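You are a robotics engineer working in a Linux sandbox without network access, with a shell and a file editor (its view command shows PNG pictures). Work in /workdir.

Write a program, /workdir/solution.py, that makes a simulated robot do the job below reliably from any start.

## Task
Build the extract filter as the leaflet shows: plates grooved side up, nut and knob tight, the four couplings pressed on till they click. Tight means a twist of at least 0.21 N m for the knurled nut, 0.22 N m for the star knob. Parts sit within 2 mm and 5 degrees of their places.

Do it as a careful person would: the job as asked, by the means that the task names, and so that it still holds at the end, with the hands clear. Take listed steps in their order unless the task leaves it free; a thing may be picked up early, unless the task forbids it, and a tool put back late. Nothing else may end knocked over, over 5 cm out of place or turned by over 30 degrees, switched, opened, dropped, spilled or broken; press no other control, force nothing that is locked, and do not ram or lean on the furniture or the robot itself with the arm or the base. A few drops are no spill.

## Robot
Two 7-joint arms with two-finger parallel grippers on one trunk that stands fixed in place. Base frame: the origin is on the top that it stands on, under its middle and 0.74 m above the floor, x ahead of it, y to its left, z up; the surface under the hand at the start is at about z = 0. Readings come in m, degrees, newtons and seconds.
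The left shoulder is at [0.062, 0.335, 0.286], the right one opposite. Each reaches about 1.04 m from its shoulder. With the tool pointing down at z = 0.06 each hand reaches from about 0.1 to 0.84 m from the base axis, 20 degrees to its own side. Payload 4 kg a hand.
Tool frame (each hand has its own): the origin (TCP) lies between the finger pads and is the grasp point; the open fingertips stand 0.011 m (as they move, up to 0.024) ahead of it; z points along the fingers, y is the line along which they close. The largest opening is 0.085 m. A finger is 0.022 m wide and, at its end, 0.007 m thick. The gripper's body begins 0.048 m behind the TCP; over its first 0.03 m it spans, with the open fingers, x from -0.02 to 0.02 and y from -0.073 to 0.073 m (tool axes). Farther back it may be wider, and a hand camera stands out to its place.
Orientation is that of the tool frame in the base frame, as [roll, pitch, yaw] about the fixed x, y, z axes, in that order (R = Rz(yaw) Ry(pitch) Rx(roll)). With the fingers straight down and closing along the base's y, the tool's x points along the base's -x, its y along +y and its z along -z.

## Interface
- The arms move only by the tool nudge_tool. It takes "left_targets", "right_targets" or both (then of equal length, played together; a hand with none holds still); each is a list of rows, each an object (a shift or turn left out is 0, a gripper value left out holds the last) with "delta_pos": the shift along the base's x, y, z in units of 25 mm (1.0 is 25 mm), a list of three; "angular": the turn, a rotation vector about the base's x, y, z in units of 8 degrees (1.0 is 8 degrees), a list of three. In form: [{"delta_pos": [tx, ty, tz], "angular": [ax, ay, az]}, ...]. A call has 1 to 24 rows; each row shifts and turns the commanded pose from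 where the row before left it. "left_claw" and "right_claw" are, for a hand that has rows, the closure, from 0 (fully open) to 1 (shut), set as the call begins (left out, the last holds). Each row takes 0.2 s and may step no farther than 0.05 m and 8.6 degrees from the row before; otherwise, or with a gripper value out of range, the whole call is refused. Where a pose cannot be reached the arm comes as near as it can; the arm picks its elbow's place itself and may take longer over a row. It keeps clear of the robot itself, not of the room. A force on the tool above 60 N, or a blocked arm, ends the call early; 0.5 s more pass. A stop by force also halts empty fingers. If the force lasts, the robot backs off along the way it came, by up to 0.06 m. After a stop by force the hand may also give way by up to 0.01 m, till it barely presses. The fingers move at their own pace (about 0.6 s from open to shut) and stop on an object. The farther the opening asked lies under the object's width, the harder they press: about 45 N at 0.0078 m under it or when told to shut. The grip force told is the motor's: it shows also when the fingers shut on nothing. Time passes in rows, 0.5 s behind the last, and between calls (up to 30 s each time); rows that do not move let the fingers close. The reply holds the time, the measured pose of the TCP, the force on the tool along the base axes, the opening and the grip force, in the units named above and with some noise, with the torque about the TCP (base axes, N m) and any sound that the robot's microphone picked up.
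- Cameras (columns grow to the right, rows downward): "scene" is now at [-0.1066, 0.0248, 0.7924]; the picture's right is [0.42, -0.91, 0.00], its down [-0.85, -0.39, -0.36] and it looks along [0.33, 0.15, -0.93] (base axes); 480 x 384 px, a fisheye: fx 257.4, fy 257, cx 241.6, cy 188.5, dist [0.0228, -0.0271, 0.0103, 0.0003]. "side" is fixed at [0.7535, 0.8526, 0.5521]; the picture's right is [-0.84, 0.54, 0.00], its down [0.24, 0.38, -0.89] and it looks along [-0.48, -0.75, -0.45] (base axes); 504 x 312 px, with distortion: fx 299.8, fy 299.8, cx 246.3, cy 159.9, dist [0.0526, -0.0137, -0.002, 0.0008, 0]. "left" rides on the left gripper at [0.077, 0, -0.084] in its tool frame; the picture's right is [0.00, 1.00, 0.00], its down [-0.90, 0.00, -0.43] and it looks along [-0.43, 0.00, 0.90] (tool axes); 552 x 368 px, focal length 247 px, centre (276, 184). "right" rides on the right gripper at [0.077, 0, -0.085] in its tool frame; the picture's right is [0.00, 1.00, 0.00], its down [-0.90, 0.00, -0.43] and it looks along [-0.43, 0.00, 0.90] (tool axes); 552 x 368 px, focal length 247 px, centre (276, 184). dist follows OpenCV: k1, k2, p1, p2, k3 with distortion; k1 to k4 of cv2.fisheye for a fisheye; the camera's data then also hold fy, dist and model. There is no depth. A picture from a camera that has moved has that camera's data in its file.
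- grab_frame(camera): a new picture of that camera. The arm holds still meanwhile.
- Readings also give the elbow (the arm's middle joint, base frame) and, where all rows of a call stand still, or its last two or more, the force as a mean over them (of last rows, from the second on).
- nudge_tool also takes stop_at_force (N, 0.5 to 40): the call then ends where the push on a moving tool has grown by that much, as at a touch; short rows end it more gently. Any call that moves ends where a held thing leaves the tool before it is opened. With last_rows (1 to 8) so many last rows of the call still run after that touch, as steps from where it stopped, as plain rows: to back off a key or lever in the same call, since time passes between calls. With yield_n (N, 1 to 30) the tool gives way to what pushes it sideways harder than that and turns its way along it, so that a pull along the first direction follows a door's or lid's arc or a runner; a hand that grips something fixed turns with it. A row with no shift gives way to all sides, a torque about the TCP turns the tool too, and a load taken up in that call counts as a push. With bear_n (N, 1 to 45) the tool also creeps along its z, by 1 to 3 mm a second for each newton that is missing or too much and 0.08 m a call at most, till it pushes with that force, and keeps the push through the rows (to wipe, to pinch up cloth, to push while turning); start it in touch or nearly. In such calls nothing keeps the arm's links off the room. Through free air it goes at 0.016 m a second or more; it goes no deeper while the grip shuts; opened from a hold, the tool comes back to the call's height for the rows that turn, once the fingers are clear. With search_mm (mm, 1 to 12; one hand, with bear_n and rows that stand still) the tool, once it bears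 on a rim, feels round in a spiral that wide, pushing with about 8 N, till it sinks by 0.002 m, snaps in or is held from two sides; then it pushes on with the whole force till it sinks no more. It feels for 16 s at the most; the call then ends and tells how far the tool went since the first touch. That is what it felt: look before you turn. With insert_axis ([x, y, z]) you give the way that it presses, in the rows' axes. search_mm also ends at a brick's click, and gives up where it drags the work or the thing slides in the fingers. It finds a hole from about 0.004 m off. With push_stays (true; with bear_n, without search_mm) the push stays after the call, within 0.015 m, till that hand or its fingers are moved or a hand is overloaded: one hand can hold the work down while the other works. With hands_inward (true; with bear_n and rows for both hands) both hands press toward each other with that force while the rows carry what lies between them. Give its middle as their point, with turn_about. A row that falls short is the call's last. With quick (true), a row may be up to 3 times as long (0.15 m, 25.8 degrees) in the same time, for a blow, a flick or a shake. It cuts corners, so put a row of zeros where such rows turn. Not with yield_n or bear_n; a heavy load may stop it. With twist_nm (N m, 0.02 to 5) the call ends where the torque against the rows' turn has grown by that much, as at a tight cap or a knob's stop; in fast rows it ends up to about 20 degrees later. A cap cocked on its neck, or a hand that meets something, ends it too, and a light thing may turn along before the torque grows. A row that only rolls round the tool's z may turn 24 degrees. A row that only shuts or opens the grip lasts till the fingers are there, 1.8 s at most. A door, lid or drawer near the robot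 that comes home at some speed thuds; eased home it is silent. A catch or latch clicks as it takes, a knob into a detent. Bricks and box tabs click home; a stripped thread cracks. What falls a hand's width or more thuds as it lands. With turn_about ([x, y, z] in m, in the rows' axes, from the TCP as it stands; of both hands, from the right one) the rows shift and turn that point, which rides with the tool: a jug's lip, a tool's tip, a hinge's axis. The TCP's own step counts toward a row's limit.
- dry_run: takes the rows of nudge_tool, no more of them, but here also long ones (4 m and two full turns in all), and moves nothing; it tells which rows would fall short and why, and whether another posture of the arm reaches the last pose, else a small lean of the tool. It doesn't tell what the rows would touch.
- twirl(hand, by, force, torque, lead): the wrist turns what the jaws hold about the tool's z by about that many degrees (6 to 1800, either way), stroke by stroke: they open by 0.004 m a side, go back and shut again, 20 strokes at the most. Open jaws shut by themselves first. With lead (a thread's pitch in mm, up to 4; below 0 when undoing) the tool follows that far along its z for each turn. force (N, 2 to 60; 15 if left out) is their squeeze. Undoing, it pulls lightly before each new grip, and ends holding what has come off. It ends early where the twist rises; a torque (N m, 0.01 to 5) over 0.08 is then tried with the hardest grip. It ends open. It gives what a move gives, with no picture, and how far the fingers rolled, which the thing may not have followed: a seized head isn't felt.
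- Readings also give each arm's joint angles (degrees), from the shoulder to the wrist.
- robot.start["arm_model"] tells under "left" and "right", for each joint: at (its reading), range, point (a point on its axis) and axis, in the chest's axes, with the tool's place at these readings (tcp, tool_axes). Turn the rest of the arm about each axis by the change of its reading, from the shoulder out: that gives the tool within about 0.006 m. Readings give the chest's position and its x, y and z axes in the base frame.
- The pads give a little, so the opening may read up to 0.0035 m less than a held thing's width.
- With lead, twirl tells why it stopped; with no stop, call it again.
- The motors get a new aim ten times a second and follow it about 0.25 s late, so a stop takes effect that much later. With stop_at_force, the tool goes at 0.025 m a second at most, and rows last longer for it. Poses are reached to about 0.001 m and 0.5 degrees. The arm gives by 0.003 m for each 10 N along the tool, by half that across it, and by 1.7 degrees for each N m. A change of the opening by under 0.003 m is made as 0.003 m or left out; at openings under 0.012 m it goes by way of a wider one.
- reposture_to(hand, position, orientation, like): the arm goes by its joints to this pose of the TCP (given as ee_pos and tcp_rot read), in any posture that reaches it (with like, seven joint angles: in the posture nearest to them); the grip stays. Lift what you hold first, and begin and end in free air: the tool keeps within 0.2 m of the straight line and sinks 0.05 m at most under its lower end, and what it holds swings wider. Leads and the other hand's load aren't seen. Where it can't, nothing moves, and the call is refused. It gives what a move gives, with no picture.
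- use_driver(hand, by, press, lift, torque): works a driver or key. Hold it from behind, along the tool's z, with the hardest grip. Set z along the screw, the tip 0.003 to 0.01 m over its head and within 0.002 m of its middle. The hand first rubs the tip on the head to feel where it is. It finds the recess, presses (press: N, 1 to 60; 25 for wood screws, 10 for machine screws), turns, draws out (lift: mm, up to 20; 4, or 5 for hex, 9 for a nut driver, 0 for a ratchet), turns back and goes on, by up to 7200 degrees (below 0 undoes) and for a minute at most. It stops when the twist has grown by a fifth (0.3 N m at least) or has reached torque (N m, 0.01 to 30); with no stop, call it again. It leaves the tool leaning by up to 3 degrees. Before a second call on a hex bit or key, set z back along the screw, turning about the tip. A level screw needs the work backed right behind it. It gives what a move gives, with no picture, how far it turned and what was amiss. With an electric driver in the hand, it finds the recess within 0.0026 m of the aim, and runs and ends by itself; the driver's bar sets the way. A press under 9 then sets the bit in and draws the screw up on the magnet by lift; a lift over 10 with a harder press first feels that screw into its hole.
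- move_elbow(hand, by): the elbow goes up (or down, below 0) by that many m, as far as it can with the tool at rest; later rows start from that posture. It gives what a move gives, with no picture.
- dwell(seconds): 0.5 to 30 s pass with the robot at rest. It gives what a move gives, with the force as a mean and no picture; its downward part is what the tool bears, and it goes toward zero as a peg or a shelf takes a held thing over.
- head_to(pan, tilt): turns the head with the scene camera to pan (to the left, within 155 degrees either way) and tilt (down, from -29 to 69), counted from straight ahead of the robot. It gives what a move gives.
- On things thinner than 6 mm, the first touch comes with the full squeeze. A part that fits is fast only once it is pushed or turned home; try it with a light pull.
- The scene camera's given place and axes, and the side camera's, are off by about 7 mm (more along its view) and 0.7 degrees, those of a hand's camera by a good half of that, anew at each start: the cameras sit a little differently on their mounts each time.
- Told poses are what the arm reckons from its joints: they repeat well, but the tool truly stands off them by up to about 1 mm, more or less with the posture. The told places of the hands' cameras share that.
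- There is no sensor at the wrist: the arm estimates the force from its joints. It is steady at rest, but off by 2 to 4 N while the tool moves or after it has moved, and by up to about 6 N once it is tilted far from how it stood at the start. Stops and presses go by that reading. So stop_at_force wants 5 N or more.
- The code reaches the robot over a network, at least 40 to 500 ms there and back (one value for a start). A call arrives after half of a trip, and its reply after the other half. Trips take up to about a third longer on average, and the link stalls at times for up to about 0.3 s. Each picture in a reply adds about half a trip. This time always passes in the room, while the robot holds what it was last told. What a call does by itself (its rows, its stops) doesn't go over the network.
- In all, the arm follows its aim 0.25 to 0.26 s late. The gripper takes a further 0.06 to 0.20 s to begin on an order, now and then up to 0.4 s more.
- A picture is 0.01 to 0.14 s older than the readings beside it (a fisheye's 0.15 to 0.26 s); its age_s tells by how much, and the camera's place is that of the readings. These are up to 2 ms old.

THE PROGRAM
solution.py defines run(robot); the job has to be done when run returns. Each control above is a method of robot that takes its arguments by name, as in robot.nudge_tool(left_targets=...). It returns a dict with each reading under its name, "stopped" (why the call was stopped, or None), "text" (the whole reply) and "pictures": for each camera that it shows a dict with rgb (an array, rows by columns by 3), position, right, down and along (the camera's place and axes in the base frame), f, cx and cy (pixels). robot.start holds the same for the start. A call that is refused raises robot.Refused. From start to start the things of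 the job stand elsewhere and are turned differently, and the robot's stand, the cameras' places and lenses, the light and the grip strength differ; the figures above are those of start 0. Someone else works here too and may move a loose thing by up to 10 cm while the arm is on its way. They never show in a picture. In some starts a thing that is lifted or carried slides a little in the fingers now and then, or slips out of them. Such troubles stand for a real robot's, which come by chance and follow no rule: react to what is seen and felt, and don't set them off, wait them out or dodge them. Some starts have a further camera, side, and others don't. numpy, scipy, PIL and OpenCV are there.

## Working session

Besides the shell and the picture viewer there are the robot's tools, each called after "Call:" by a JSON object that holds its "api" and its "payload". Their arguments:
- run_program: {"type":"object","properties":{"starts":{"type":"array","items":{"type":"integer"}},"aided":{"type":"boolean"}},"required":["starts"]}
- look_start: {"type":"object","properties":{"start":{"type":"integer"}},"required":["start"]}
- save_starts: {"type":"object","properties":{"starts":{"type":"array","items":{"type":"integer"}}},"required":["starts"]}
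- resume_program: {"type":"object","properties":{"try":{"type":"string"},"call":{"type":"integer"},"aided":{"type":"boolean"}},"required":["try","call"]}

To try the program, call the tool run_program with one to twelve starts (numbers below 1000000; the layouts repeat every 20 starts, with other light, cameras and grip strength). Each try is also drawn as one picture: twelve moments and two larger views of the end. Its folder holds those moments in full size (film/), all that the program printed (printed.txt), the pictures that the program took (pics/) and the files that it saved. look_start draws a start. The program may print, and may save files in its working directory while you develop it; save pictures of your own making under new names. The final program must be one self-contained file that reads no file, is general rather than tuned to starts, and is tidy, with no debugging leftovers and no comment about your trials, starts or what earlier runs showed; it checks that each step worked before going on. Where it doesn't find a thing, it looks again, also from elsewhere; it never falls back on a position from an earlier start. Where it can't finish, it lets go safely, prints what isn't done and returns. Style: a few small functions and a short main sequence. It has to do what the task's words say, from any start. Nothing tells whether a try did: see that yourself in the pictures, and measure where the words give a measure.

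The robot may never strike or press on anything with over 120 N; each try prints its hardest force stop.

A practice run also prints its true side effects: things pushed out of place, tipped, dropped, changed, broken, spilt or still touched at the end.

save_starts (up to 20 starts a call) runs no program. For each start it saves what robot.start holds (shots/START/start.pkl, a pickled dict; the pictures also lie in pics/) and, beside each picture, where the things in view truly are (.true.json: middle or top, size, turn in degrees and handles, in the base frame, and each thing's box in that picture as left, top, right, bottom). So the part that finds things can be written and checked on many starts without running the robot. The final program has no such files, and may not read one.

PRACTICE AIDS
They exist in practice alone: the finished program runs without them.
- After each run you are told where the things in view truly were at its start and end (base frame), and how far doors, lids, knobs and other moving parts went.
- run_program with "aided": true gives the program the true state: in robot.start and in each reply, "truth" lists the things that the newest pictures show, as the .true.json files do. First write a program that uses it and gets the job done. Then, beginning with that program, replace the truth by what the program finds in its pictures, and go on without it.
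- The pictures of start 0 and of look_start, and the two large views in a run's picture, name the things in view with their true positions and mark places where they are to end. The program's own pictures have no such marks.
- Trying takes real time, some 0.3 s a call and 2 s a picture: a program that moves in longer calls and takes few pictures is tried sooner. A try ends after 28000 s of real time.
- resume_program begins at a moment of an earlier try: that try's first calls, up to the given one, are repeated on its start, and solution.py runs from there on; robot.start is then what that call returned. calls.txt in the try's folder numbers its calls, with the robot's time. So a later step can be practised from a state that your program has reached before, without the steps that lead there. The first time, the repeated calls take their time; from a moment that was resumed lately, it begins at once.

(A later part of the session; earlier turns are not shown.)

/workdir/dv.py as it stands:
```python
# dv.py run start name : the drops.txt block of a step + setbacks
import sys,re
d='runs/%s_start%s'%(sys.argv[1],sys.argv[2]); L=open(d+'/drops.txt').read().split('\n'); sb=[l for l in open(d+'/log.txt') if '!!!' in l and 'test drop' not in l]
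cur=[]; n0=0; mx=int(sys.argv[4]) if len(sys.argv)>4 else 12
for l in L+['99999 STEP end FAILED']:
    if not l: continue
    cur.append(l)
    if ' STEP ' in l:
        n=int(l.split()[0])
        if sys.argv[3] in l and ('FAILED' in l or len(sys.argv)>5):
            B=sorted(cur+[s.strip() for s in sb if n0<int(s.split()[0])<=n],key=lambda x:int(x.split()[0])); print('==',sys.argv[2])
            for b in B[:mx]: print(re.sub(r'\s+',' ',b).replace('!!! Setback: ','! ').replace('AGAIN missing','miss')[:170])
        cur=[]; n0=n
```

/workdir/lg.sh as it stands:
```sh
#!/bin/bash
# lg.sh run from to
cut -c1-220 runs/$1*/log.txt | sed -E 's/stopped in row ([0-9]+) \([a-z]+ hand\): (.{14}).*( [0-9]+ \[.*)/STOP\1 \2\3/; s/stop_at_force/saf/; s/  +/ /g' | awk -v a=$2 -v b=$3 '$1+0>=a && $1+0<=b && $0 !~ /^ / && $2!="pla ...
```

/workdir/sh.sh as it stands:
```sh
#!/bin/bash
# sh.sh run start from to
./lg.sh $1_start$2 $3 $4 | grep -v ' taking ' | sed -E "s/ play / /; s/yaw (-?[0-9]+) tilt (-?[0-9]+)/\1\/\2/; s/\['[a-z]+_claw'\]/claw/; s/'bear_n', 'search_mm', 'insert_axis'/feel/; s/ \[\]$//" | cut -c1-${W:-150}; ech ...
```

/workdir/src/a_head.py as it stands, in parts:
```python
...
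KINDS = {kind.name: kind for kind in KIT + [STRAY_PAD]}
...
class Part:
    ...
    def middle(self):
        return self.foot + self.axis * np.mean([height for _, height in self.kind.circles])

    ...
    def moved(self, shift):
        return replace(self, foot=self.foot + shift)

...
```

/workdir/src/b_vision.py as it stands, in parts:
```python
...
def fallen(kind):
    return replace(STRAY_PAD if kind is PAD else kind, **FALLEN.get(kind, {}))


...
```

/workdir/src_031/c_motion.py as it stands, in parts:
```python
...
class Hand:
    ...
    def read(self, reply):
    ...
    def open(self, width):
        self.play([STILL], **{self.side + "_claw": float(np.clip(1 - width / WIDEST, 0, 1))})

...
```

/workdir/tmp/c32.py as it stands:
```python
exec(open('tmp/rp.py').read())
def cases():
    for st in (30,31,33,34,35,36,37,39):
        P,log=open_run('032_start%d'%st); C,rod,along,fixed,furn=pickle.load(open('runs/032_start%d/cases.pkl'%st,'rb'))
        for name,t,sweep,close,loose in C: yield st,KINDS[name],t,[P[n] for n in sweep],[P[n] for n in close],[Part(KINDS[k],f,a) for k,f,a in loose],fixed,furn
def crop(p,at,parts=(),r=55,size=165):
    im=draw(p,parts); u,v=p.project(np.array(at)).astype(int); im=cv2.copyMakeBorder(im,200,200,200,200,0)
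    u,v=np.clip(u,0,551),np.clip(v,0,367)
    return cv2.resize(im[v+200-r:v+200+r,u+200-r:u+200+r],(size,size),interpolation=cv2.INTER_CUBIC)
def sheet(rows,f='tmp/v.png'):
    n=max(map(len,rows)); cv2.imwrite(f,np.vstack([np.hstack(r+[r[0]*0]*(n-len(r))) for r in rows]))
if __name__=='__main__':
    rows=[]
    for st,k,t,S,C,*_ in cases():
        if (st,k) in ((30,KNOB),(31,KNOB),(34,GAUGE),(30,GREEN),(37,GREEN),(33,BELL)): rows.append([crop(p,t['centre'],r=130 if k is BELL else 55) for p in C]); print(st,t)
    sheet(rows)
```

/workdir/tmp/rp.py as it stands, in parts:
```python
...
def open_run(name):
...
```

```bash
cd /workdir; cat > lk.py <<'E'
# lk.py run  start:call[:r] ... : crops of the close-ups of the look_closely that ended at that call
exec(open('tmp/c32.py').read().split("def cases")[0]); exec('def crop'+open('tmp/c32.py').read().split("def crop")[1].split("if __name__")[0])
rows=[]; cache={}
for a in sys.argv[2:]:
    st,n,*r=a.split(':'); n=int(n)
    if st not in cache: cache[st]=open_run('%s_start%s'%(sys.argv[1],st))
    P,log=cache[st]; m=re.search(r'\n%d look_closely (.*?) \[(.*?)\] => \[(.*?)\] \[(.*?)\] (\S+)'%n,log); f=lambda s:np.array(s.split(),float)
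    n0=int(re.search(r'\n?%d +LOOK (\d+)'%n,open('runs/%s_start%s/drops.txt'%(sys.argv[1],st)).read())[1])
    k=fallen(KINDS[m[1]]); q=Part(k,np.zeros(3),f(m[4])); q=q.moved(f(m[3])-q.middle())
    rows.append([crop(P[i],f(m[3]),[q] if j==0 else [],r=int(r[0]) if r else 40,size=160) for j,i in enumerate(i for i in sorted(P) if n0<i<=n)])
sheet(rows)
E
python3 lk.py 033 31:1153 31:1190 35:1270 37:1495
```

```text
(no output)
```

View /workdir/tmp/v.png

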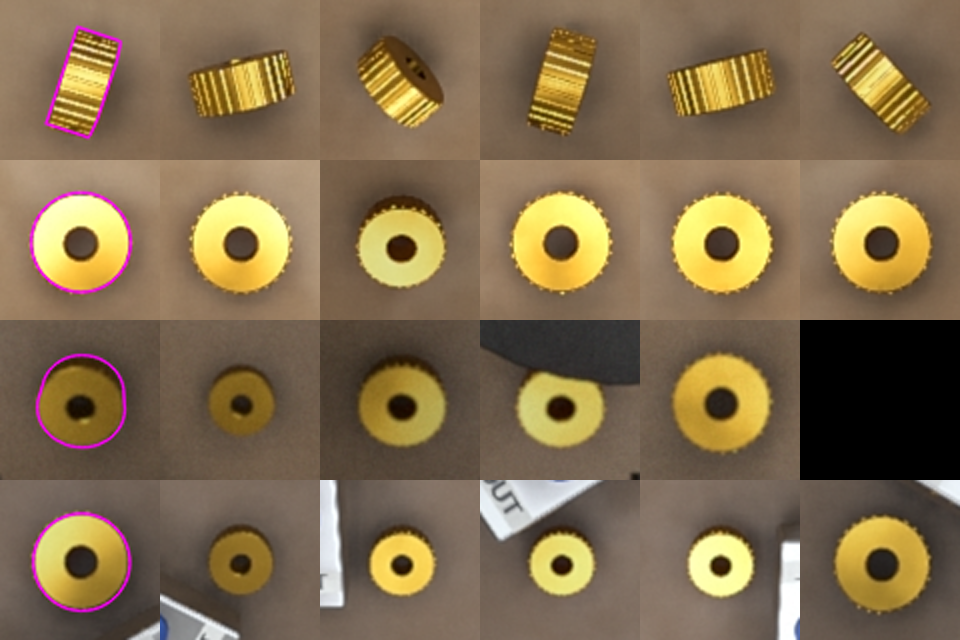

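```bash
cd /workdir; for s in 33 39 28; do python3 dv.py 033 $s nut 9 all; done; grep -h "start_thread" runs/033_start*/log.txt | awk '{print $3}' | sort | uniq -c; W=130 ./sh.sh 033 31 1203 1221
```

```text
== 33
1038 DROP knurled nut [ 0.538 -0.125 0.125]
1092 LOOK 1066 knurled nut [0.298 0.059 0.007] tilt 0 match 0.21 []
1119 LOOK 1092 knurled nut [ 0.403 -0.089 0.007] tilt 1 match 0.91 [('knurled nut', (0.403, -0.09, 0.007), 0)]
1119 miss []
1168 STEP knurled nut ok calls 149
== 39
1069 DROP knurled nut [ 0.398 -0.006 0.075]
1117 LOOK 1092 knurled nut [0.409 0.015 0.007] tilt 0 match 0.92 [('knurled nut', (0.41, 0.014, 0.007), 0)]
1117 miss []
1150 STEP knurled nut ok calls 96
== 28
1201 DROP knurled nut [ 0.284 -0.27 0.06 ]
1243 LOOK 1226 knurled nut [ 0.238 -0.264 0.007] tilt 1 match 0.93 [('knurled nut', (0.238, -0.264, 0.007), 0)]
1243 miss []
1275 STEP knurled nut ok calls 95
     28 False
     11 True
1203 fit line_up knurled nut [0.292 0.0102 0.1987] shift mm [ 0.8 0. -0.6] match 0.79
1204 r 2351.1 [0.2905 0.0096 0.218 ] -199/0 F [1.4, -0.6, 0.6] op 0.0316 41.8 foot [0.2907 0.0096 0.191 ] 1
1205 r 2354.0 [0.2905 0.0108 0.1596] -199/0 F [0.9, -1.0, 1.7] op 0.0316 41.9 foot [0.2907 0.0108 0.1326] 2 ['saf']
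1206 r 2354.9 [0.2906 0.0106 0.1576] -199/0 F [0.1, -1.6, 1.1] op 0.0316 42.1 foot [0.2908 0.0106 0.1306] 2 ['saf']
1207 r 2355.9 [0.2907 0.0099 0.1533] -199/0 F [0.4, -1.1, 0.7] op 0.0316 42.5 foot [0.2909 0.0099 0.1263] 2 ['saf']
1208 r 2357.7 [0.2901 0.0104 0.149 ] -199/0 F [-1.5, 0.0, 3.0] op 0.0316 42.2 foot [0.2902 0.0104 0.122 ] 6 ['saf']
1209 r 2375.2 [0.2871 0.011 0.1406] -200/0 F [3.5, 0.6, 5.7] op 0.0304 47.7 foot [0.2876 0.0111 0.1136] 2 [feel]
1210 r 2377.4 [0.289 0.0123 0.1409] -260/0 F [4.5, 1.9, 6.5] op 0.0304 48.1 foot [0.2895 0.0123 0.1139] 3 ['bear_n']
1211 r 2379.1 [0.2888 0.0125 0.1421] -260/0 F [6.9, 4.0, -3.1] op 0.0304 47.8 foot [0.2894 0.0125 0.1151] 6 ['saf']
1212 r 2381.3 [0.2875 0.0106 0.151 ] -199/0 F [4.1, 5.3, -0.7] op 0.0304 48.0 foot [0.2877 0.0105 0.124 ] 8
1212 start_thread False -78.7
1213 r 2393.1 [0.2875 0.0104 0.1405] -199/0 F [1.4, 0.5, 2.0] op 0.0304 47.6 foot [0.2877 0.0105 0.1135] STOP2 it sank and be 2 [f
1214 r 2395.3 [0.2891 0.0123 0.1403] -260/0 F [4.2, 0.7, 6.7] op 0.0304 47.4 foot [0.2894 0.0122 0.1133] 3 ['bear_n']
1215 r 2397.0 [0.2891 0.0124 0.1417] -259/0 F [4.1, 3.3, -0.6] op 0.0304 47.8 foot [0.2893 0.0122 0.1147] 6 ['saf']
1216 r 2399.2 [0.2857 0.0094 0.1531] -200/0 F [2.2, -0.8, -0.7] op 0.0304 47.6 foot [0.286 0.0092 0.1261] 8
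1216 start_thread False -78.8
1217 r 2404.9 [0.2876 0.0105 0.1406] -200/0 F [0.6, 0.1, 2.6] op 0.0304 47.9 foot [0.2878 0.0105 0.1136] STOP2 it sank and be 2 [f
1218 r 2407.0 [0.2892 0.0124 0.1407] -260/0 F [4.4, 2.0, 5.0] op 0.0304 47.8 foot [0.2895 0.0121 0.1137] 3 ['bear_n']
1219 r 2408.8 [0.2891 0.0124 0.1425] -260/0 F [5.4, 3.3, -1.7] op 0.0304 47.4 foot [0.2895 0.0122 0.1155] 6 ['saf']
1220 r 2410.9 [0.286 0.0095 0.156 ] -200/0 F [5.0, 3.6, -0.7] op 0.0304 47.8 foot [0.2864 0.0092 0.129 ] 8
1220 start_thread False -78.7
1220 !!! Setback: the knurled nut did not take the thread
1221 l 2411.7 [0.3402 0.5599 0.4003] 89/12 F [-3.4, 0.3, 0.7] op 0.0853 0.0 1 claw
```

```bash
cd /workdir; python3 lk.py 033 33:1119:26 39:1117:26 35:1270:26 31:1153:26 35:1232:26; W=130 ./sh.sh 033 33 1155 1169
```

```text
1155 l 2552.7 [0.2406 0.1598 0.1585] -179/0 F [-0.6, 1.5, -0.5] op 0.0308 35.8 foot [0.2406 0.1598 0.1333] 2 ['saf']
1156 l 2553.9 [0.2406 0.16 0.1553] -179/0 F [-1.2, 1.5, -0.6] op 0.0308 35.8 foot [0.2406 0.16 0.1301] 2 ['saf']
1157 l 2555.1 [0.2409 0.1601 0.1521] -179/0 F [-0.8, 1.4, -0.5] op 0.0308 35.8 foot [0.2409 0.1601 0.1269] 2 ['saf']
1158 l 2557.1 [0.2393 0.1599 0.147 ] -180/0 F [-3.9, -1.1, 1.0] op 0.0304 35.0 foot [0.2392 0.1599 0.1218] 6 ['saf']
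1159 l 2574.3 [0.2391 0.1599 0.1463] -183/0 F [1.1, -1.9, -3.4] op 0.0304 34.2 foot [0.2392 0.1598 0.1211] 2 [feel]
1160 l 2576.6 [0.2398 0.1606 0.1462] -243/0 F [0.1, 0.3, 5.6] op 0.0304 34.7 foot [0.2399 0.1605 0.121 ] 3 ['bear_n']
1161 l 2578.6 [0.2398 0.1607 0.1463] -243/0 F [2.3, -2.6, -9.1] op 0.0304 34.2 foot [0.2399 0.1606 0.1211] 6 ['saf']
1162 l 2579.6 [0.2398 0.1607 0.1463] -243/0 F [2.5, -2.6, -9.1] op 0.0304 35.2 foot [0.2399 0.1606 0.1211] 1
1162 start_thread True 11.0
1163 twirl 960.0 None [0.2395, 0.1597, 0.1442] 
1164 l 2647.0 [0.2394 0.1597 0.1443] -123/0 F [-1.5, 1.3, -0.8] op 0.0456 0.0 1 ['saf']
1165 twirl 720.0 None [0.2405, 0.159, 0.1423] 
1166 l 2708.2 [0.2402 0.1589 0.1435] -123/0 F [-0.5, 1.1, -1.0] op 0.0456 0.1 1 ['saf']
1167 twirl 677.0 the twist at the wrist rose to the torque asked for [0.2407, 0.1593, 0.1415] 
1168 l 2779.0 [0.24 0.1607 0.2211] -46/0 F [-1.5, 1.3, -0.9] op 0.046 0.1 2
1169 l 2780.3 [0.2399 0.1604 0.2209] -46/0 F [-1.6, 1.5, -0.8] op 0.04 0.2 1 claw
```

View /workdir/tmp/v.png

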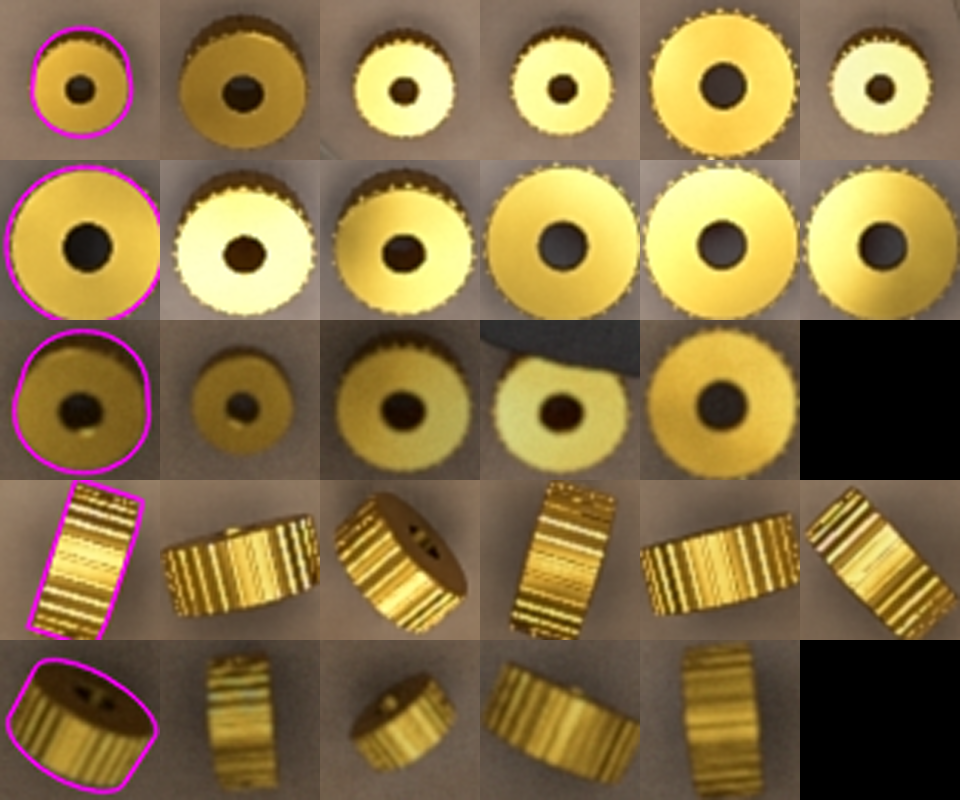

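```bash
cd /workdir; for s in 34 37 39; do python3 dv.py 033 $s bell 10; done; python3 dv.py 033 35 bell 14 all; python3 dv.py 033 37 green 10;  python3 dv.py 033 36 pad 12
```

```text
== 34
1554 DROP bell [ 0.245 -0.223 0.081]
1613 LOOK 1591 bell [ 0.169 -0.273 0.036] tilt 89 match 0.87 [('filter bell', (0.191, -0.262, 0.037), 90), ('sealing washer', (0.172, -0.228, 0.004), 0)]
1648 LOOK 1631 bell [ 0.325 -0.168 0.043] tilt 134 match 0.51 []
1654 ! the hand did not get down to the bell
1701 LOOK 1680 bell [0.18 0.559 0.038] tilt 89 match 0.06 []
1729 LOOK 1701 bell [0.258 0.033 0.098] tilt 29 match 0.56 []
1737 ! the bell is not where it was
1788 LOOK 1772 bell [ 0.324 -0.174 0.044] tilt 146 match 0.50 [('filter bell', (0.353, -0.211, 0.037), 90)]
1791 ! the bell is not where it was
1832 LOOK 1812 bell [0.389 0.554 0.092] tilt 0 match 0.07 []
== 37
2026 DROP bell [ 0.387 -0.263 0.064]
2066 LOOK 2049 bell [ 0.297 -0.323 0.036] tilt 89 match 0.91 []
2098 LOOK 2081 bell [ 0.317 -0.357 0.036] tilt 89 match 0.79 []
2109 ! the bell is not in the fingers
2156 LOOK 2139 bell [ 0.297 -0.215 0.097] tilt 40 match 0.49 []
2161 ! the bell is not where it was
2201 LOOK 2185 bell [ 0.299 -0.225 0.094] tilt 39 match 0.51 []
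2205 ! the bell is not where it was
2258 LOOK 2239 bell [ 0.303 -0.224 0.096] tilt 33 match 0.47 []
2270 ! the fingers got no hold on the bell
== 39
1163 DROP bell [ 0.365 -0.149 0.095]
1210 LOOK 1192 bell [ 0.348 -0.053 0.097] tilt 31 match 0.56 [('filter bell', (0.411, -0.03, 0.037), 90)]
1216 ! the bell is not where it was
1262 LOOK 1241 bell [0.516 0.596 0.044] tilt 178 match 0.09 []
1284 LOOK 1262 bell [ 0.373 -0.046 0.045] tilt 150 match 0.56 [('filter bell', (0.411, -0.03, 0.037), 90)]
1291 ! the bell is not where it was
1347 LOOK 1328 bell [ 0.341 -0.06 0.097] tilt 32 match 0.56 [('filter bell', (0.411, -0.03, 0.037), 90)]
1354 ! the bell is not where it was
1400 LOOK 1378 bell [ 0.432 -0.02 0.037] tilt 89 match 0.71 []
1411 ! the hand did not get down to the bell
== 35
1626 DROP bell [ 0.376 -0.248 0.063]
1678 LOOK 1661 bell [ 0.3 -0.148 0.047] tilt 82 match 0.46 []
1683 ! the bell is not where it was
1725 LOOK 1707 bell [ 0.347 -0.218 0.048] tilt 143 match 0.66 [('filter bell', (0.383, -0.244, 0.068), 0)]
1731 ! the bell is not where it was
1777 LOOK 1760 bell [ 0.349 -0.219 0.043] tilt 144 match 0.67 []
1781 ! the bell is not where it was
1822 LOOK 1804 bell [ 0.349 -0.214 0.045] tilt 142 match 0.68 [('filter bell', (0.387, -0.243, 0.068), 0)]
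1828 ! the bell is not where it was
1877 LOOK 1860 bell [ 0.395 -0.077 0.037] tilt 89 match 0.67 [('filter bell', (0.415, -0.09, 0.037), 90)]
1912 LOOK 1893 bell [ 0.33 -0.347 0.037] tilt 89 match 0.86 []
1947 LOOK 1929 bell [ 0.398 -0.122 0.092] tilt 0 match 0.88 [('filter bell', (0.398, -0.122, 0.068), 0)]
1947 miss []
1965 STEP bell ok calls 352
== 37
800 DROP green plate [ 0.231 -0.093 0.207]
824 LOOK 824 green plate [-0.004 -0.073 0.034] tilt 0 match 0.00 []
824 miss ['green plate']
824 ! no green plate is to be seen
859 LOOK 859 green plate [-0.002 -0.074 0.034] tilt 0 match 0.00 []
859 miss ['green plate']
859 ! no green plate is to be seen
885 LOOK 885 green plate [-0.004 -0.074 0.034] tilt 0 match 0.00 []
885 miss ['green plate']
885 ! no green plate is to be seen
== 36
918 miss []
918 ! the stray filter pad is out of reach
951 miss []
951 ! the stray filter pad is out of reach
974 miss []
974 ! the stray filter pad is out of reach
1005 miss []
1005 ! the stray filter pad is out of reach
1027 miss []
1027 ! the stray filter pad is out of reach
1060 miss []
1060 ! the stray filter pad is out of reach
```

```bash
cd /workdir; python3 lk.py 033 34:1648:180 39:1210:180 35:1725:180 37:2156:180 37:2098:180
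```

```text
(no output)
```

View /workdir/tmp/v.png

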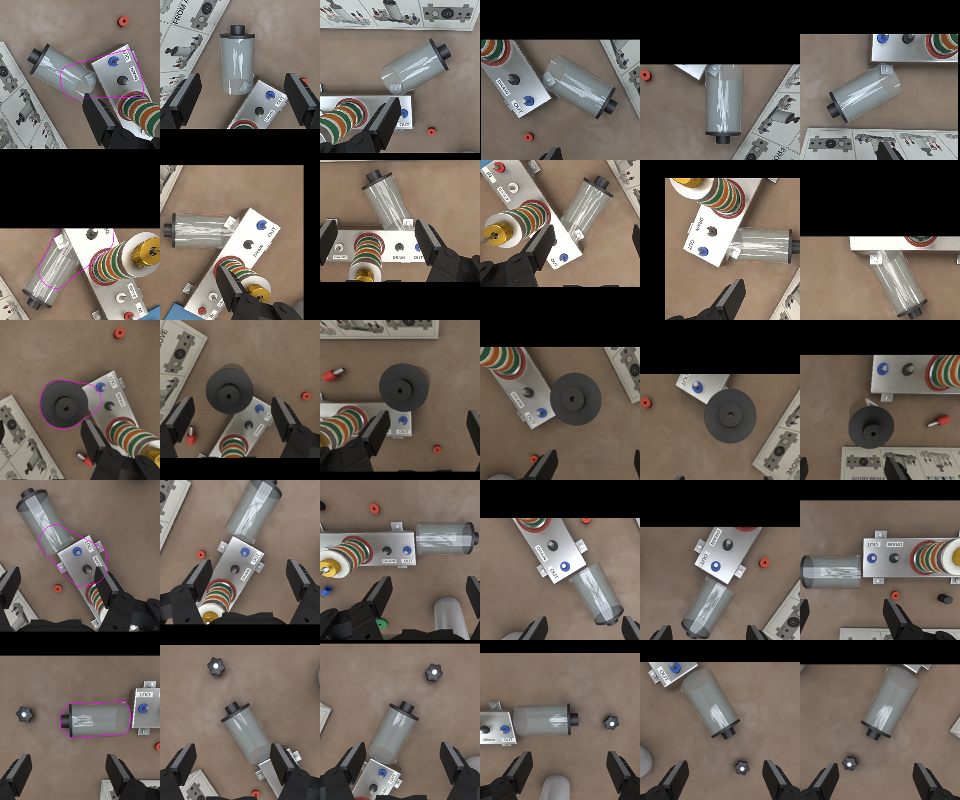

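```bash
cd /workdir; python3 dv.py 033 31 knob 9; python3 dv.py 033 34 knob 12 all; python3 dv.py 033 28 gauge 11; for s in 28 35 37; do python3 dv.py 033 $s cap 8; done;  python3 dv.py 033 37 washer 5; python3 dv.py 033 31 "blue tail" 5
```

```text
== 31
1793 DROP star knob [ 0.106 -0.238 0.043]
1854 LOOK 1831 star knob [0.369 0.642 0.011] tilt 179 match 0.11 []
1854 LOOK 1854 star knob [ 0.086 -0.263 0.031] tilt 0 match 0.00 []
1875 LOOK 1854 star knob [0.211 0.644 0.011] tilt 179 match 0.10 []
1875 miss ['star knob']
1875 ! no star knob is to be seen
1921 LOOK 1900 star knob [0.475 0.737 0.011] tilt 179 match 0.09 []
1937 LOOK 1921 star knob [0.324 0.901 0.013] tilt 0 match 0.16 []
1954 LOOK 1937 star knob [0.317 0.736 0.011] tilt 179 match 0.14 []
== 34
2119 DROP star knob [ 0.374 -0.485 0.053]
2169 LOOK 2149 star knob [ 0.376 -0.491 0.017] tilt 72 match 0.85 [('star knob', (0.375, -0.492, 0.016), 66)]
2201 LOOK 2183 star knob [ 0.36 -0.277 0.018] tilt 77 match 0.87 [('star knob', (0.36, -0.277, 0.016), 66)]
2207 ! the hand did not get down to the star knob
2255 LOOK 2232 star knob [ 0.36 -0.277 0.018] tilt 76 match 0.87 [('star knob', (0.36, -0.277, 0.016), 66)]
2262 ! the hand did not get down to the star knob
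2319 LOOK 2296 star knob [ 0.361 -0.277 0.018] tilt 76 match 0.87 [('star knob', (0.36, -0.277, 0.016), 66)]
2328 ! the hand did not get down to the star knob
2376 LOOK 2353 star knob [ 0.36 -0.277 0.018] tilt 77 match 0.87 [('star knob', (0.36, -0.277, 0.016), 66)]
2385 ! the hand did not get down to the star knob
2437 LOOK 2415 star knob [ 0.36 -0.277 0.018] tilt 76 match 0.86 [('star knob', (0.36, -0.277, 0.016), 66)]
2446 ! the hand did not get down to the star knob
== 28
1680 DROP gauge [0.418 0.328 0.046]
1734 LOOK 1708 gauge [0.608 0.25 0.028] tilt 3 match 0.26 []
1762 LOOK 1734 gauge [ 0.312 -0.04 0.021] tilt 76 match 0.29 []
1762 LOOK 1762 gauge [0.635 0.266 0.063] tilt 0 match 0.00 []
1762 miss ['gauge']
1762 ! no gauge is to be seen
1828 LOOK 1803 gauge [0.507 0.248 0.019] tilt 67 match 0.30 []
1828 LOOK 1828 gauge [0.681 0.257 0.063] tilt 0 match 0.00 []
1853 LOOK 1828 gauge [0.389 0.105 0.019] tilt 177 match 0.16 []
1853 miss ['gauge']
1853 ! no gauge is to be seen
== 28
2326 DROP drain cap [0.207 0.147 0.142]
2358 LOOK 2358 drain cap [0.065 0.259 0.022] tilt 0 match 0.00 []
2382 LOOK 2358 drain cap [0.495 0.204 0.013] tilt 177 match 0.20 []
2403 LOOK 2382 drain cap [ 0.458 -0.503 0.015] tilt 117 match 0.26 []
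2403 miss ['drain cap']
2403 ! no drain cap is to be seen
2427 LOOK 2427 drain cap [0.065 0.26 0.022] tilt 0 match 0.00 []
2427 LOOK 2427 drain cap [0.7 0.163 0.022] tilt 0 match 0.00 []
== 35
2369 DROP drain cap [0.606 0.171 0.259]
2425 LOOK 2396 drain cap [0.504 0.127 0.014] tilt 85 match 0.70 []
2425 ! the fallen drain cap is out of reach
2484 LOOK 2457 drain cap [0.504 0.127 0.013] tilt 85 match 0.70 []
2484 ! the fallen drain cap is out of reach
2539 LOOK 2511 drain cap [0.504 0.127 0.013] tilt 85 match 0.70 []
2539 ! the fallen drain cap is out of reach
2598 LOOK 2571 drain cap [0.505 0.129 0.014] tilt 85 match 0.70 []
== 37
3013 DROP drain cap [ 0.381 -0.043 0.095]
3067 LOOK 3045 drain cap [ 0.475 -0.069 0.016] tilt 120 match 0.55 []
3067 ! the fallen drain cap is out of reach
3111 LOOK 3091 drain cap [ 0.474 -0.066 0.013] tilt 80 match 0.51 []
3111 ! the fallen drain cap is out of reach
3171 LOOK 3148 drain cap [ 0.473 -0.067 0.015] tilt 178 match 0.66 []
3180 ! the hand did not get down to the drain cap
3231 LOOK 3205 drain cap [ 0.49 -0.058 0.016] tilt 2 match 0.34 []
== 37
2441 DROP sealing washer [ 0.384 -0.144 0.044]
2491 LOOK 2469 sealing washer [ 0.381 -0.171 0.005] tilt 3 match 0.97 []
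2491 miss []
2520 ! the washer is not on the bell
2546 miss ['sealing washer']
== 31
2685 DROP blue tail [0.121 0.229 0.051]
2720 miss []
2729 ! the right hand did not reach its place
2754 miss []
2758 ! the right hand did not reach its place
```

```bash
cd /workdir; W=150 ./sh.sh 033 34 2169 2183 | grep -v travel; W=150 ./sh.sh 033 34 2201 2207| grep -v travel;  ./lg.sh 033_start31 2720 2960 | grep -E "taking|!!!" | cut -c1-130; W=150 ./sh.sh 033 31 2722 2729
```

```text
2169 look_closely star knob [ 0.3754 -0.4902 0.0185] => [ 0.376 -0.491 0.0175] [-0.3628 -0.8834 0.2966] 0.85
2170 r 4613.7 [ 0.3748 -0.4897 0.0969] -59/0 F [-2.0, 1.9, -1.4] op 0.0486 0.0 1 claw
2171 r 4617.2 [ 0.3678 -0.4896 0.1042] -107/-34 F [-1.9, 0.8, -1.0] op 0.0486 0.0 14
2172 r 4618.7 [ 0.3765 -0.4906 0.1044] -112/-39 F [-1.8, 2.2, -0.2] op 0.0486 0.1 4
2173 fit take star knob [ 0.3809 -0.4778 0.0136] shift mm [0.1 1.6 0. ] match 0.75
2174 r 4621.2 [ 0.3762 -0.4888 0.0653] -112/-40 F [-1.5, -0.3, 1.8] op 0.0486 0.0 1 ['saf']
2175 r 4623.0 [ 0.3762 -0.488 0.0352] -112/-40 F [1.1, 1.7, 0.6] op 0.0486 0.0 1 ['saf']
2176 fit is_there star knob [ 0.3813 -0.477 0.0097] shift mm [ 0.4 0.8 -3.9] match 0.33
2177 r 4624.5 [ 0.3761 -0.4881 0.0356] -112/-39 F [1.1, 1.9, 1.4] op 0.0399 59.8 1 claw
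2178 r 4625.3 [ 0.3766 -0.4887 0.0754] -112/-39 F [-2.2, 1.0, 0.6] op 0.0399 60.4 foot [ 0.3809 -0.4782 0.0534] 1
2179 r 4630.9 [ 0.2326 -0.3253 0.0755] -199/-39 F [-1.1, -0.3, 0.1] op 0.0399 60.1 foot [ 0.2441 -0.3271 0.0537] 19
2180 r 4634.6 [ 0.3595 -0.2808 0.0756] -269/-40 F [-2.2, 0.6, 0.4] op 0.0399 59.1 foot [ 0.3595 -0.292 0.0535] 15
2181 r 4636.8 [ 0.3597 -0.2811 0.0355] -269/-40 F [0.0, 0.3, 1.6] op 0.0399 59.5 foot [ 0.3597 -0.2923 0.0134] 1 ['saf']
2182 r 4637.8 [ 0.3602 -0.2815 0.0354] -269/-40 F [0.3, -0.2, 0.5] op 0.049 0.1 1 claw
2183 r 4638.9 [ 0.36 -0.2816 0.0955] -269/-40 F [-0.5, 0.6, -1.7] op 0.049 0.0 2

2201 look_closely star knob [ 0.36 -0.2809 0.0172] => [ 0.3603 -0.2769 0.0179] [-0.0074 0.9757 0.2191] 0.87
2202 r 4681.4 [ 0.3607 -0.2805 0.097 ] 0/0 F [-0.4, 0.7, 0.4] op 0.049 0.0 1 claw
2203 r 4685.7 [ 0.2626 -0.2971 0.1036] -72/-31 F [-0.7, 1.9, 0.7] op 0.049 0.2 18
2204 r 4687.6 [ 0.3606 -0.2651 0.1045] -89/-40 F [-2.7, 2.0, 0.3] op 0.049 0.1 6
2205 fit take star knob [ 0.3603 -0.2871 0.0151] shift mm [-0.2 2.6 0. ] match 0.60
2206 r 4690.0 [ 0.3594 -0.2614 0.0651] -89/-40 F [-2.2, 1.0, -1.0] op 0.049 0.0 1 ['saf']
2207 r 4691.1 [ 0.36 -0.2612 0.0639] -89/-40 F [-2.0, 1.3, 0.9] op 0.049 0.0 STOP1 the force on t 1 ['saf']
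2207 !!! Setback: the hand did not get down to the star knob

2720 taking -23.5 right blue tail [0.0976 0.2613 0.011 ] yaw -207 tilt 59
2720 taking 12.0 right blue tail [0.0976 0.2613 0.011 ] yaw -207 tilt -30
2729 !!! Setback: the right hand did not reach its place
2754 taking -23.5 right blue tail [0.0976 0.2613 0.011 ] yaw -207 tilt 59
2754 taking 12.0 right blue tail [0.0976 0.2613 0.011 ] yaw -27 tilt 30
2758 !!! Setback: the right hand did not reach its place
2792 taking -23.5 right blue tail [0.0976 0.2613 0.011 ] yaw -207 tilt 59
2792 taking 7.0 right blue tail [0.0976 0.2613 0.011 ] yaw -207 tilt -30
2801 !!! Setback: the right hand did not reach its place
2826 taking -23.5 right blue tail [0.0976 0.2613 0.011 ] yaw -207 tilt 59
2826 taking 7.0 right blue tail [0.0976 0.2613 0.011 ] yaw -27 tilt 30
2830 !!! Setback: the right hand did not reach its place
2864 taking -23.5 right blue tail [0.0976 0.2613 0.011 ] yaw -207 tilt 59
2864 taking 5.5 right blue tail [0.0976 0.2613 0.011 ] yaw -27 tilt 59
2869 !!! Setback: the right hand did not reach its place
2894 taking -23.5 right blue tail [0.0976 0.2613 0.011 ] yaw -207 tilt 59
2894 taking 2.0 right blue tail [0.0976 0.2613 0.011 ] yaw -207 tilt -30
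2900 !!! Setback: the right hand did not reach its place
2935 taking -23.5 right blue tail [0.0976 0.2613 0.011 ] yaw -207 tilt 59
2935 taking 2.0 right blue tail [0.0976 0.2613 0.011 ] yaw -27 tilt 30
2940 !!! Setback: the right hand did not reach its place
2722 r 5499.2 [ 0.1983 -0.0321 0.2618] -134/3 F [3.2, -0.4, 2.0] op 0.034 0.2 14
2723 r 5502.7 [0.0928 0.2507 0.1055] -204/-29 F [2.5, -0.4, 1.1] op 0.034 0.1 14
2724 r 5503.6 [0.0927 0.2508 0.1054] -204/-29 F [2.5, -0.4, 1.1] op 0.034 0.1 2
2725 r 5504.3 [0.0928 0.2508 0.1054] -204/-29 F [2.4, -0.4, 1.1] op 0.034 0.1 1
2726 r 5505.6 [0.0924 0.2507 0.2067] -204/-28 F [2.7, -1.2, 0.2] op 0.034 0.1 5
2728 r 5506.5 [0.0924 0.2507 0.2062] -204/-29 F [2.6, -1.2, 0.2] op 0.034 0.0 3
2728 reposture r 5506.5 [0.0924 0.2507 0.2062] -204/-29 F [2.6, -1.2, 0.2] op 0.034 0.0 [ 87.6 39.1 27.5 80.3 -49.6 70.6 -69.6]
2729 r 5507.2 [0.0924 0.2507 0.2063] -204/-29 F [2.6, -1.2, 0.2] op 0.034 0.0 3 ['saf']
2729 !!! Setback: the right hand did not reach its place
```

```bash
cd /workdir; W=140 ./sh.sh 033 34 1613 1626 | grep -v travel; echo; W=140 ./sh.sh 033 37 2066 2078 | grep -v travel;  W=140 ./sh.sh 033 37 2098 2109 | grep -v travel
```

```text
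1613 look_closely bell [ 0.1935 -0.2605 0.03 ] => [ 0.1691 -0.2733 0.0365] [-0.8795 -0.476 0.005 ] 0.87
1614 r 3442.2 [ 0.2336 -0.2604 0.1754] 0/15 F [-0.6, 1.6, 0.1] op 0.0851 0.1 1 claw
1615 r 3446.5 [ 0.3518 -0.2505 0.1462] -76/-10 F [-1.2, 0.9, 1.6] op 0.0851 0.0 18
1616 r 3450.5 [ 0.1517 -0.2822 0.1161] -151/-35 F [-2.0, 2.9, 3.8] op 0.0851 0.1 17
1617 fit take bell [ 0.2324 -0.2381 0.036 ] shift mm [-17.4 -8.5 0. ] match 0.00
1617 fit is_there bell [ 0.2498 -0.2297 0.036 ] shift mm [0. 0. 0.] match 0.00
1618 r 3453.1 [ 0.1512 -0.2834 0.0772] -151/-35 F [-2.0, 1.8, 0.9] op 0.0851 0.2 1 ['saf']
1619 r 3454.9 [ 0.151 -0.2829 0.0461] -151/-34 F [-1.9, 1.7, 1.8] op 0.0851 0.0 1 ['saf']
1620 fit is_there bell [ 0.2498 -0.2297 0.036 ] shift mm [0. 0. 0.] match 0.00
1621 r 3456.4 [ 0.1507 -0.283 0.0463] -151/-34 F [-1.4, 2.3, 2.3] op 0.0737 57.0 1 claw
1622 r 3457.3 [ 0.1512 -0.2825 0.0868] -151/-34 F [0.2, 1.4, -1.3] op 0.0737 57.2 foot [ 0.2502 -0.2289 0.0765] 1
1623 r 3462.1 [ 0.4322 -0.2472 0.1872] -115/-3 F [-0.8, -0.2, -1.6] op 0.0737 56.8 foot [ 0.4522 -0.1441 0.229 ] 15
1624 r 3464.7 [ 0.4247 -0.2426 0.1764] -72/-38 F [0.3, 1.7, -1.0] op 0.0737 56.4 foot [ 0.3984 -0.1339 0.1602] 14
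1625 r 3466.1 [ 0.4246 -0.2425 0.3302] -72/-38 F [-0.2, 1.3, -2.9] op 0.0737 56.6 foot [ 0.3986 -0.1337 0.3142] 4


2066 look_closely bell [ 0.3203 -0.3074 0.03 ] => [ 0.2965 -0.3227 0.0364] [-0.7915 -0.6111 0.0036] 0.91
2067 r 5280.0 [ 0.3203 -0.3074 0.274 ] 0/-9 F [-2.2, -0.6, -1.5] op 0.0852 0.1 1 claw
2068 r 5283.8 [ 0.2184 -0.3188 0.2271] -43/0 F [-2.0, 1.0, -0.9] op 0.0852 0.1 14
2069 r 5287.5 [ 0.2431 -0.3297 0.1358] -127/-28 F [-3.1, 1.0, -1.8] op 0.0852 0.1 14
2070 r 5290.0 [ 0.2804 -0.3348 0.1163] -142/-35 F [-2.6, -0.3, -1.0] op 0.0852 0.2 8
2071 fit take bell [ 0.3678 -0.2678 0.0361] shift mm [-1.3 -1.2 0. ] match 0.60
2072 r 5293.1 [ 0.2786 -0.3362 0.0763] -142/-35 F [-1.9, 0.9, -0.4] op 0.0852 0.0 1 ['saf']
2073 r 5295.2 [ 0.2791 -0.3368 0.0465] -142/-34 F [-3.4, 1.5, -0.5] op 0.0852 0.0 1 ['saf']
2074 fit is_there bell [ 0.3678 -0.2678 0.0361] shift mm [0. 0. 0.] match 0.00
2075 r 5297.3 [ 0.2792 -0.3367 0.0469] -142/-34 F [-3.5, 1.5, 0.2] op 0.0736 53.3 1 claw
2076 r 5298.6 [ 0.279 -0.3361 0.0865] -142/-34 F [-2.1, 2.1, -2.9] op 0.0736 53.7 foot [ 0.3681 -0.2679 0.0755] 1
2077 r 5302.8 [ 0.3199 -0.3801 0.1004] -90/-39 F [-3.3, -0.2, -3.5] op 0.0736 52.4 foot [ 0.32 -0.2693 0.0796] 13
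2078 r 5303.8 [ 0.3202 -0.3794 0.0965] -90/-40 F [-2.3, 0.5, -1.7] op 0.0736 53.1 foot [ 0.3203 -0.2688 0.0746] 1 ['saf']

2098 look_closely bell [ 0.32 -0.3799 0.0467] => [ 0.3171 -0.3565 0.0364] [ 0.0483 -0.9988 0.0046] 0.79
2099 r 5355.0 [ 0.3405 -0.4151 0.1748] -60/14 F [-1.8, 0.9, -0.2] op 0.0852 0.0 1 claw
2100 r 5358.8 [ 0.331 -0.4081 0.16 ] -109/14 F [-2.8, 0.8, -0.7] op 0.0852 0.1 14
2101 r 5362.5 [ 0.3174 -0.3869 0.1293] -226/-27 F [-3.0, 1.4, 0.8] op 0.0852 0.1 14
2102 r 5365.8 [ 0.3182 -0.3788 0.116 ] -267/-40 F [-1.3, 1.3, -2.1] op 0.0852 0.0 12
2103 fit take bell [ 0.3134 -0.266 0.036 ] shift mm [ 0.7 -1.1 0. ] match 0.75
2104 r 5368.9 [ 0.318 -0.3795 0.0763] -267/-40 F [-1.0, 3.0, -1.1] op 0.0852 0.0 1 ['saf']
2105 r 5371.0 [ 0.3195 -0.379 0.0469] -267/-39 F [-0.3, 2.3, 1.4] op 0.0852 0.1 1 ['saf']
2106 fit is_there bell [ 0.313 -0.2661 0.0357] shift mm [-0.4 -0.1 -0.4] match 0.54
2107 r 5373.1 [ 0.3197 -0.379 0.0474] -267/-39 F [0.2, 1.9, 1.4] op 0.0736 52.3 1 claw
2108 r 5374.4 [ 0.3197 -0.3793 0.0868] -267/-39 F [0.1, 3.4, -3.7] op 0.0736 52.0 foot [ 0.3138 -0.2663 0.0752] 1
2109 !!! Setback: the bell is not in the fingers
```

```bash
cd /workdir; for r in 031 033; do echo run $r; cat runs/${r}_start*/log.txt | grep '!!!' | grep -v "test drop" | sed -E 's/^[0-9]+ !!! (Setback: )?//' | sort | uniq -c | sort -rn | head -24; done; for s in 28 31 33 34 35 36 37 39; do grep -B1 "did not get down" runs/033_start$s/log.txt | grep play | grep -v "stopped in row 1 " | wc -l; done | xargs
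```

```text
run 031
      4 the star knob did not get tight
      4 the knurled nut has moved
      4 the gauge is out of reach
      3 the gauge is not where it was
      3 no star knob is to be seen
      1 the red tail is not in the fingers
      1 the pressure disc is not in the fingers
      1 the hand did not get down to the sealing washer
      1 the hand did not get down to the orange plate
      1 the green plate is not in the fingers
      1 the gauge has moved
      1 the fingers got no hold on the star knob
      1 the blue tail is not in the fingers
      1 SKIPPED star knob
      1 SKIPPED gauge
run 033
     16 the bell is not where it was
     14 no knurled nut is to be seen
     10 the fallen drain cap is out of reach
      9 the right hand did not reach its place
      9 the knurled nut did not take the thread
      8 the stray filter pad is out of reach
      8 no drain cap is to be seen
      7 no star knob is to be seen
      7 no green plate is to be seen
      6 no sealing washer is to be seen
      5 the hand did not get down to the star knob
      5 the fingers got no hold on the bell
      4 the left hand did not reach its place
      4 the gauge is not where it was
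      4 no gauge is to be seen
      3 the hand did not get down to the bell
      2 the orange plate is not in the fingers
      2 the knurled nut did not get tight
      2 the hand did not get down to the drain cap
      2 the fingers got no hold on the stray filter pad
      2 the drain cap is not in the fingers
      1 the washer is not on the bell
      1 the stray filter pad is not in the fingers
      1 the stray filter pad has moved
0 0 0 0 0 0 1 0
```

```bash
cd /workdir; for r in 031 033; do grep -B1 "did not get down" runs/${r}_start*/log.txt | grep play | sed -E 's/runs\/(...)_start([0-9]+)\/log.txt-/\1:\2 /; s/ +/ /g' | cut -c1-175; done; grep -h -B3 "has moved" runs/031_start*/log.txt | grep -E "fit|!!!" | cut -c1-120 | head -16
```

```text
031:107 368 play l 903.7 [0.3652 0.0041 0.0427] yaw 29 tilt 30 F [0.0, 1.4, 2.0] op 0.0335 0.0 stopped in row 1 (left hand): the force on the tool changed 1 ['stop_at_force']
031:111 106 play r 230.6 [ 0.3902 -0.3985 0.0857] yaw 69 tilt 48 F [1.7, -0.3, -0.2] op 0.0709 0.0 stopped in row 1 (right hand): the arm was blocked (forearm 1 ['stop_at_forc
033:34 1654 play r 3531.4 [ 0.3322 -0.1695 0.0822] yaw -180 tilt -14 F [-1.0, 0.3, 3.8] op 0.0851 0.4 stopped in row 1 (right hand): the force on the tool changed 1 ['stop_at_
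033:34 2036 play l 4358.8 [ 0.3418 -0.176 0.0771] yaw -189 tilt 15 F [0.2, -0.2, 0.7] op 0.0851 0.6 stopped in row 1 (left hand): the force on the tool changed 1 ['stop_at_for
033:34 2207 play r 4691.1 [ 0.36 -0.2612 0.0639] yaw -89 tilt -40 F [-2.0, 1.3, 0.9] op 0.049 0.0 stopped in row 1 (right hand): the force on the tool changed 1 ['stop_at_forc
033:34 2262 play r 4805.0 [ 0.3598 -0.2612 0.0641] yaw -90 tilt -40 F [-1.8, 3.2, 1.4] op 0.049 0.0 stopped in row 1 (right hand): the force on the tool changed 1 ['stop_at_fo
033:34 2328 play l 4938.1 [ 0.3609 -0.2623 0.0628] yaw -89 tilt -39 F [-2.4, -0.1, 0.9] op 0.049 0.1 stopped in row 1 (left hand): the force on the tool changed 1 ['stop_at_fo
033:34 2385 play l 5065.5 [ 0.3614 -0.2659 0.0422] yaw 89 tilt 39 F [-1.6, 0.6, 0.8] op 0.049 0.0 stopped in row 1 (left hand): the force on the tool changed 1 ['stop_at_force
033:34 2446 play r 5187.5 [ 0.3605 -0.2635 0.0415] yaw 89 tilt 39 F [-3.6, 1.2, 1.2] op 0.049 0.1 stopped in row 1 (right hand): the force on the tool changed 1 ['stop_at_forc
033:37 3180 play l 7984.3 [ 0.4738 -0.0707 0.0576] yaw 0 tilt -41 F [-0.1, 0.4, -0.6] op 0.0337 0.0 1 ['stop_at_force']
033:37 3324 play r 8327.1 [ 0.4712 -0.0593 0.0546] yaw 0 tilt -41 F [0.1, 0.0, 1.9] op 0.0332 0.1 stopped in row 1 (right hand): the arm was blocked (hand on 1 ['stop_at_force
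033:39 1411 play l 3090.4 [ 0.4459 -0.0136 0.0675] yaw -152 tilt 54 F [-2.9, -1.4, 5.6] op 0.0848 0.1 stopped in row 1 (left hand): the force on the tool changed 1 ['stop_at_f
360 fit is_there knurled nut [ 0.3414  0.1181 -0.    ] shift mm [0. 0. 0.] match 0.00
360 !!! Setback: the knurled nut has moved
399 fit is_there knurled nut [ 0.391  -0.1835  0.    ] shift mm [0. 0. 0.] match 0.00
399 !!! Setback: the knurled nut has moved
333 fit is_there knurled nut [ 0.428  -0.0232  0.    ] shift mm [0. 0. 0.] match 0.00
333 !!! Setback: the knurled nut has moved
352 fit is_there knurled nut [ 0.4443 -0.0745 -0.    ] shift mm [0. 0. 0.] match 0.00
352 !!! Setback: the knurled nut has moved
476 fit is_there gauge [ 0.5382  0.3681 -0.    ] shift mm [0. 0. 0.] match 0.00
476 !!! Setback: the gauge has moved
```

```bash
cd /workdir; for d in runs/031_start* runs/030_start* runs/022_start*; do grep -E "has moved|not where" $d/log.txt | head -1 | while read n rest; do k=$(echo $rest | sed -E 's/.*Setback: the (.*) (has moved|is not where it was)/\1/'); echo "$d $n $k: $(grep -E "^   $k " $d/log.txt | awk -F'[][]' '{print $2}' | uniq | tail -2 | tr '\n' '|')"; done; done
```

```text
runs/031_start103 360 knurled nut:  0.3406  0.1168 -0.    |0.33   0.2153 0.    |
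runs/031_start104 399 knurled nut:  0.3906 -0.1844  0.    | 0.3892 -0.0942 -0.    |
runs/031_start105 333 knurled nut:  0.4286 -0.0223  0.    |0.4493 0.0622 0.    |
runs/031_start106 352 knurled nut:  0.4418 -0.0748 -0.    | 0.3783 -0.1322  0.    |
runs/031_start107 476 gauge:  0.5078  0.2624 -0.    | 0.1675 -0.5673 -0.    |
runs/030_start44 467 filter pad: 0.2983 0.4714 0.017 |0.2986 0.4706 0.017 |
runs/030_start59 837 stray filter pad:  0.0021 -0.0224  0.    |0.5089 0.6307 0.    |
runs/022_start24 352 knurled nut:  0.39   -0.1826  0.    | 0.439  -0.1791  0.    |
```

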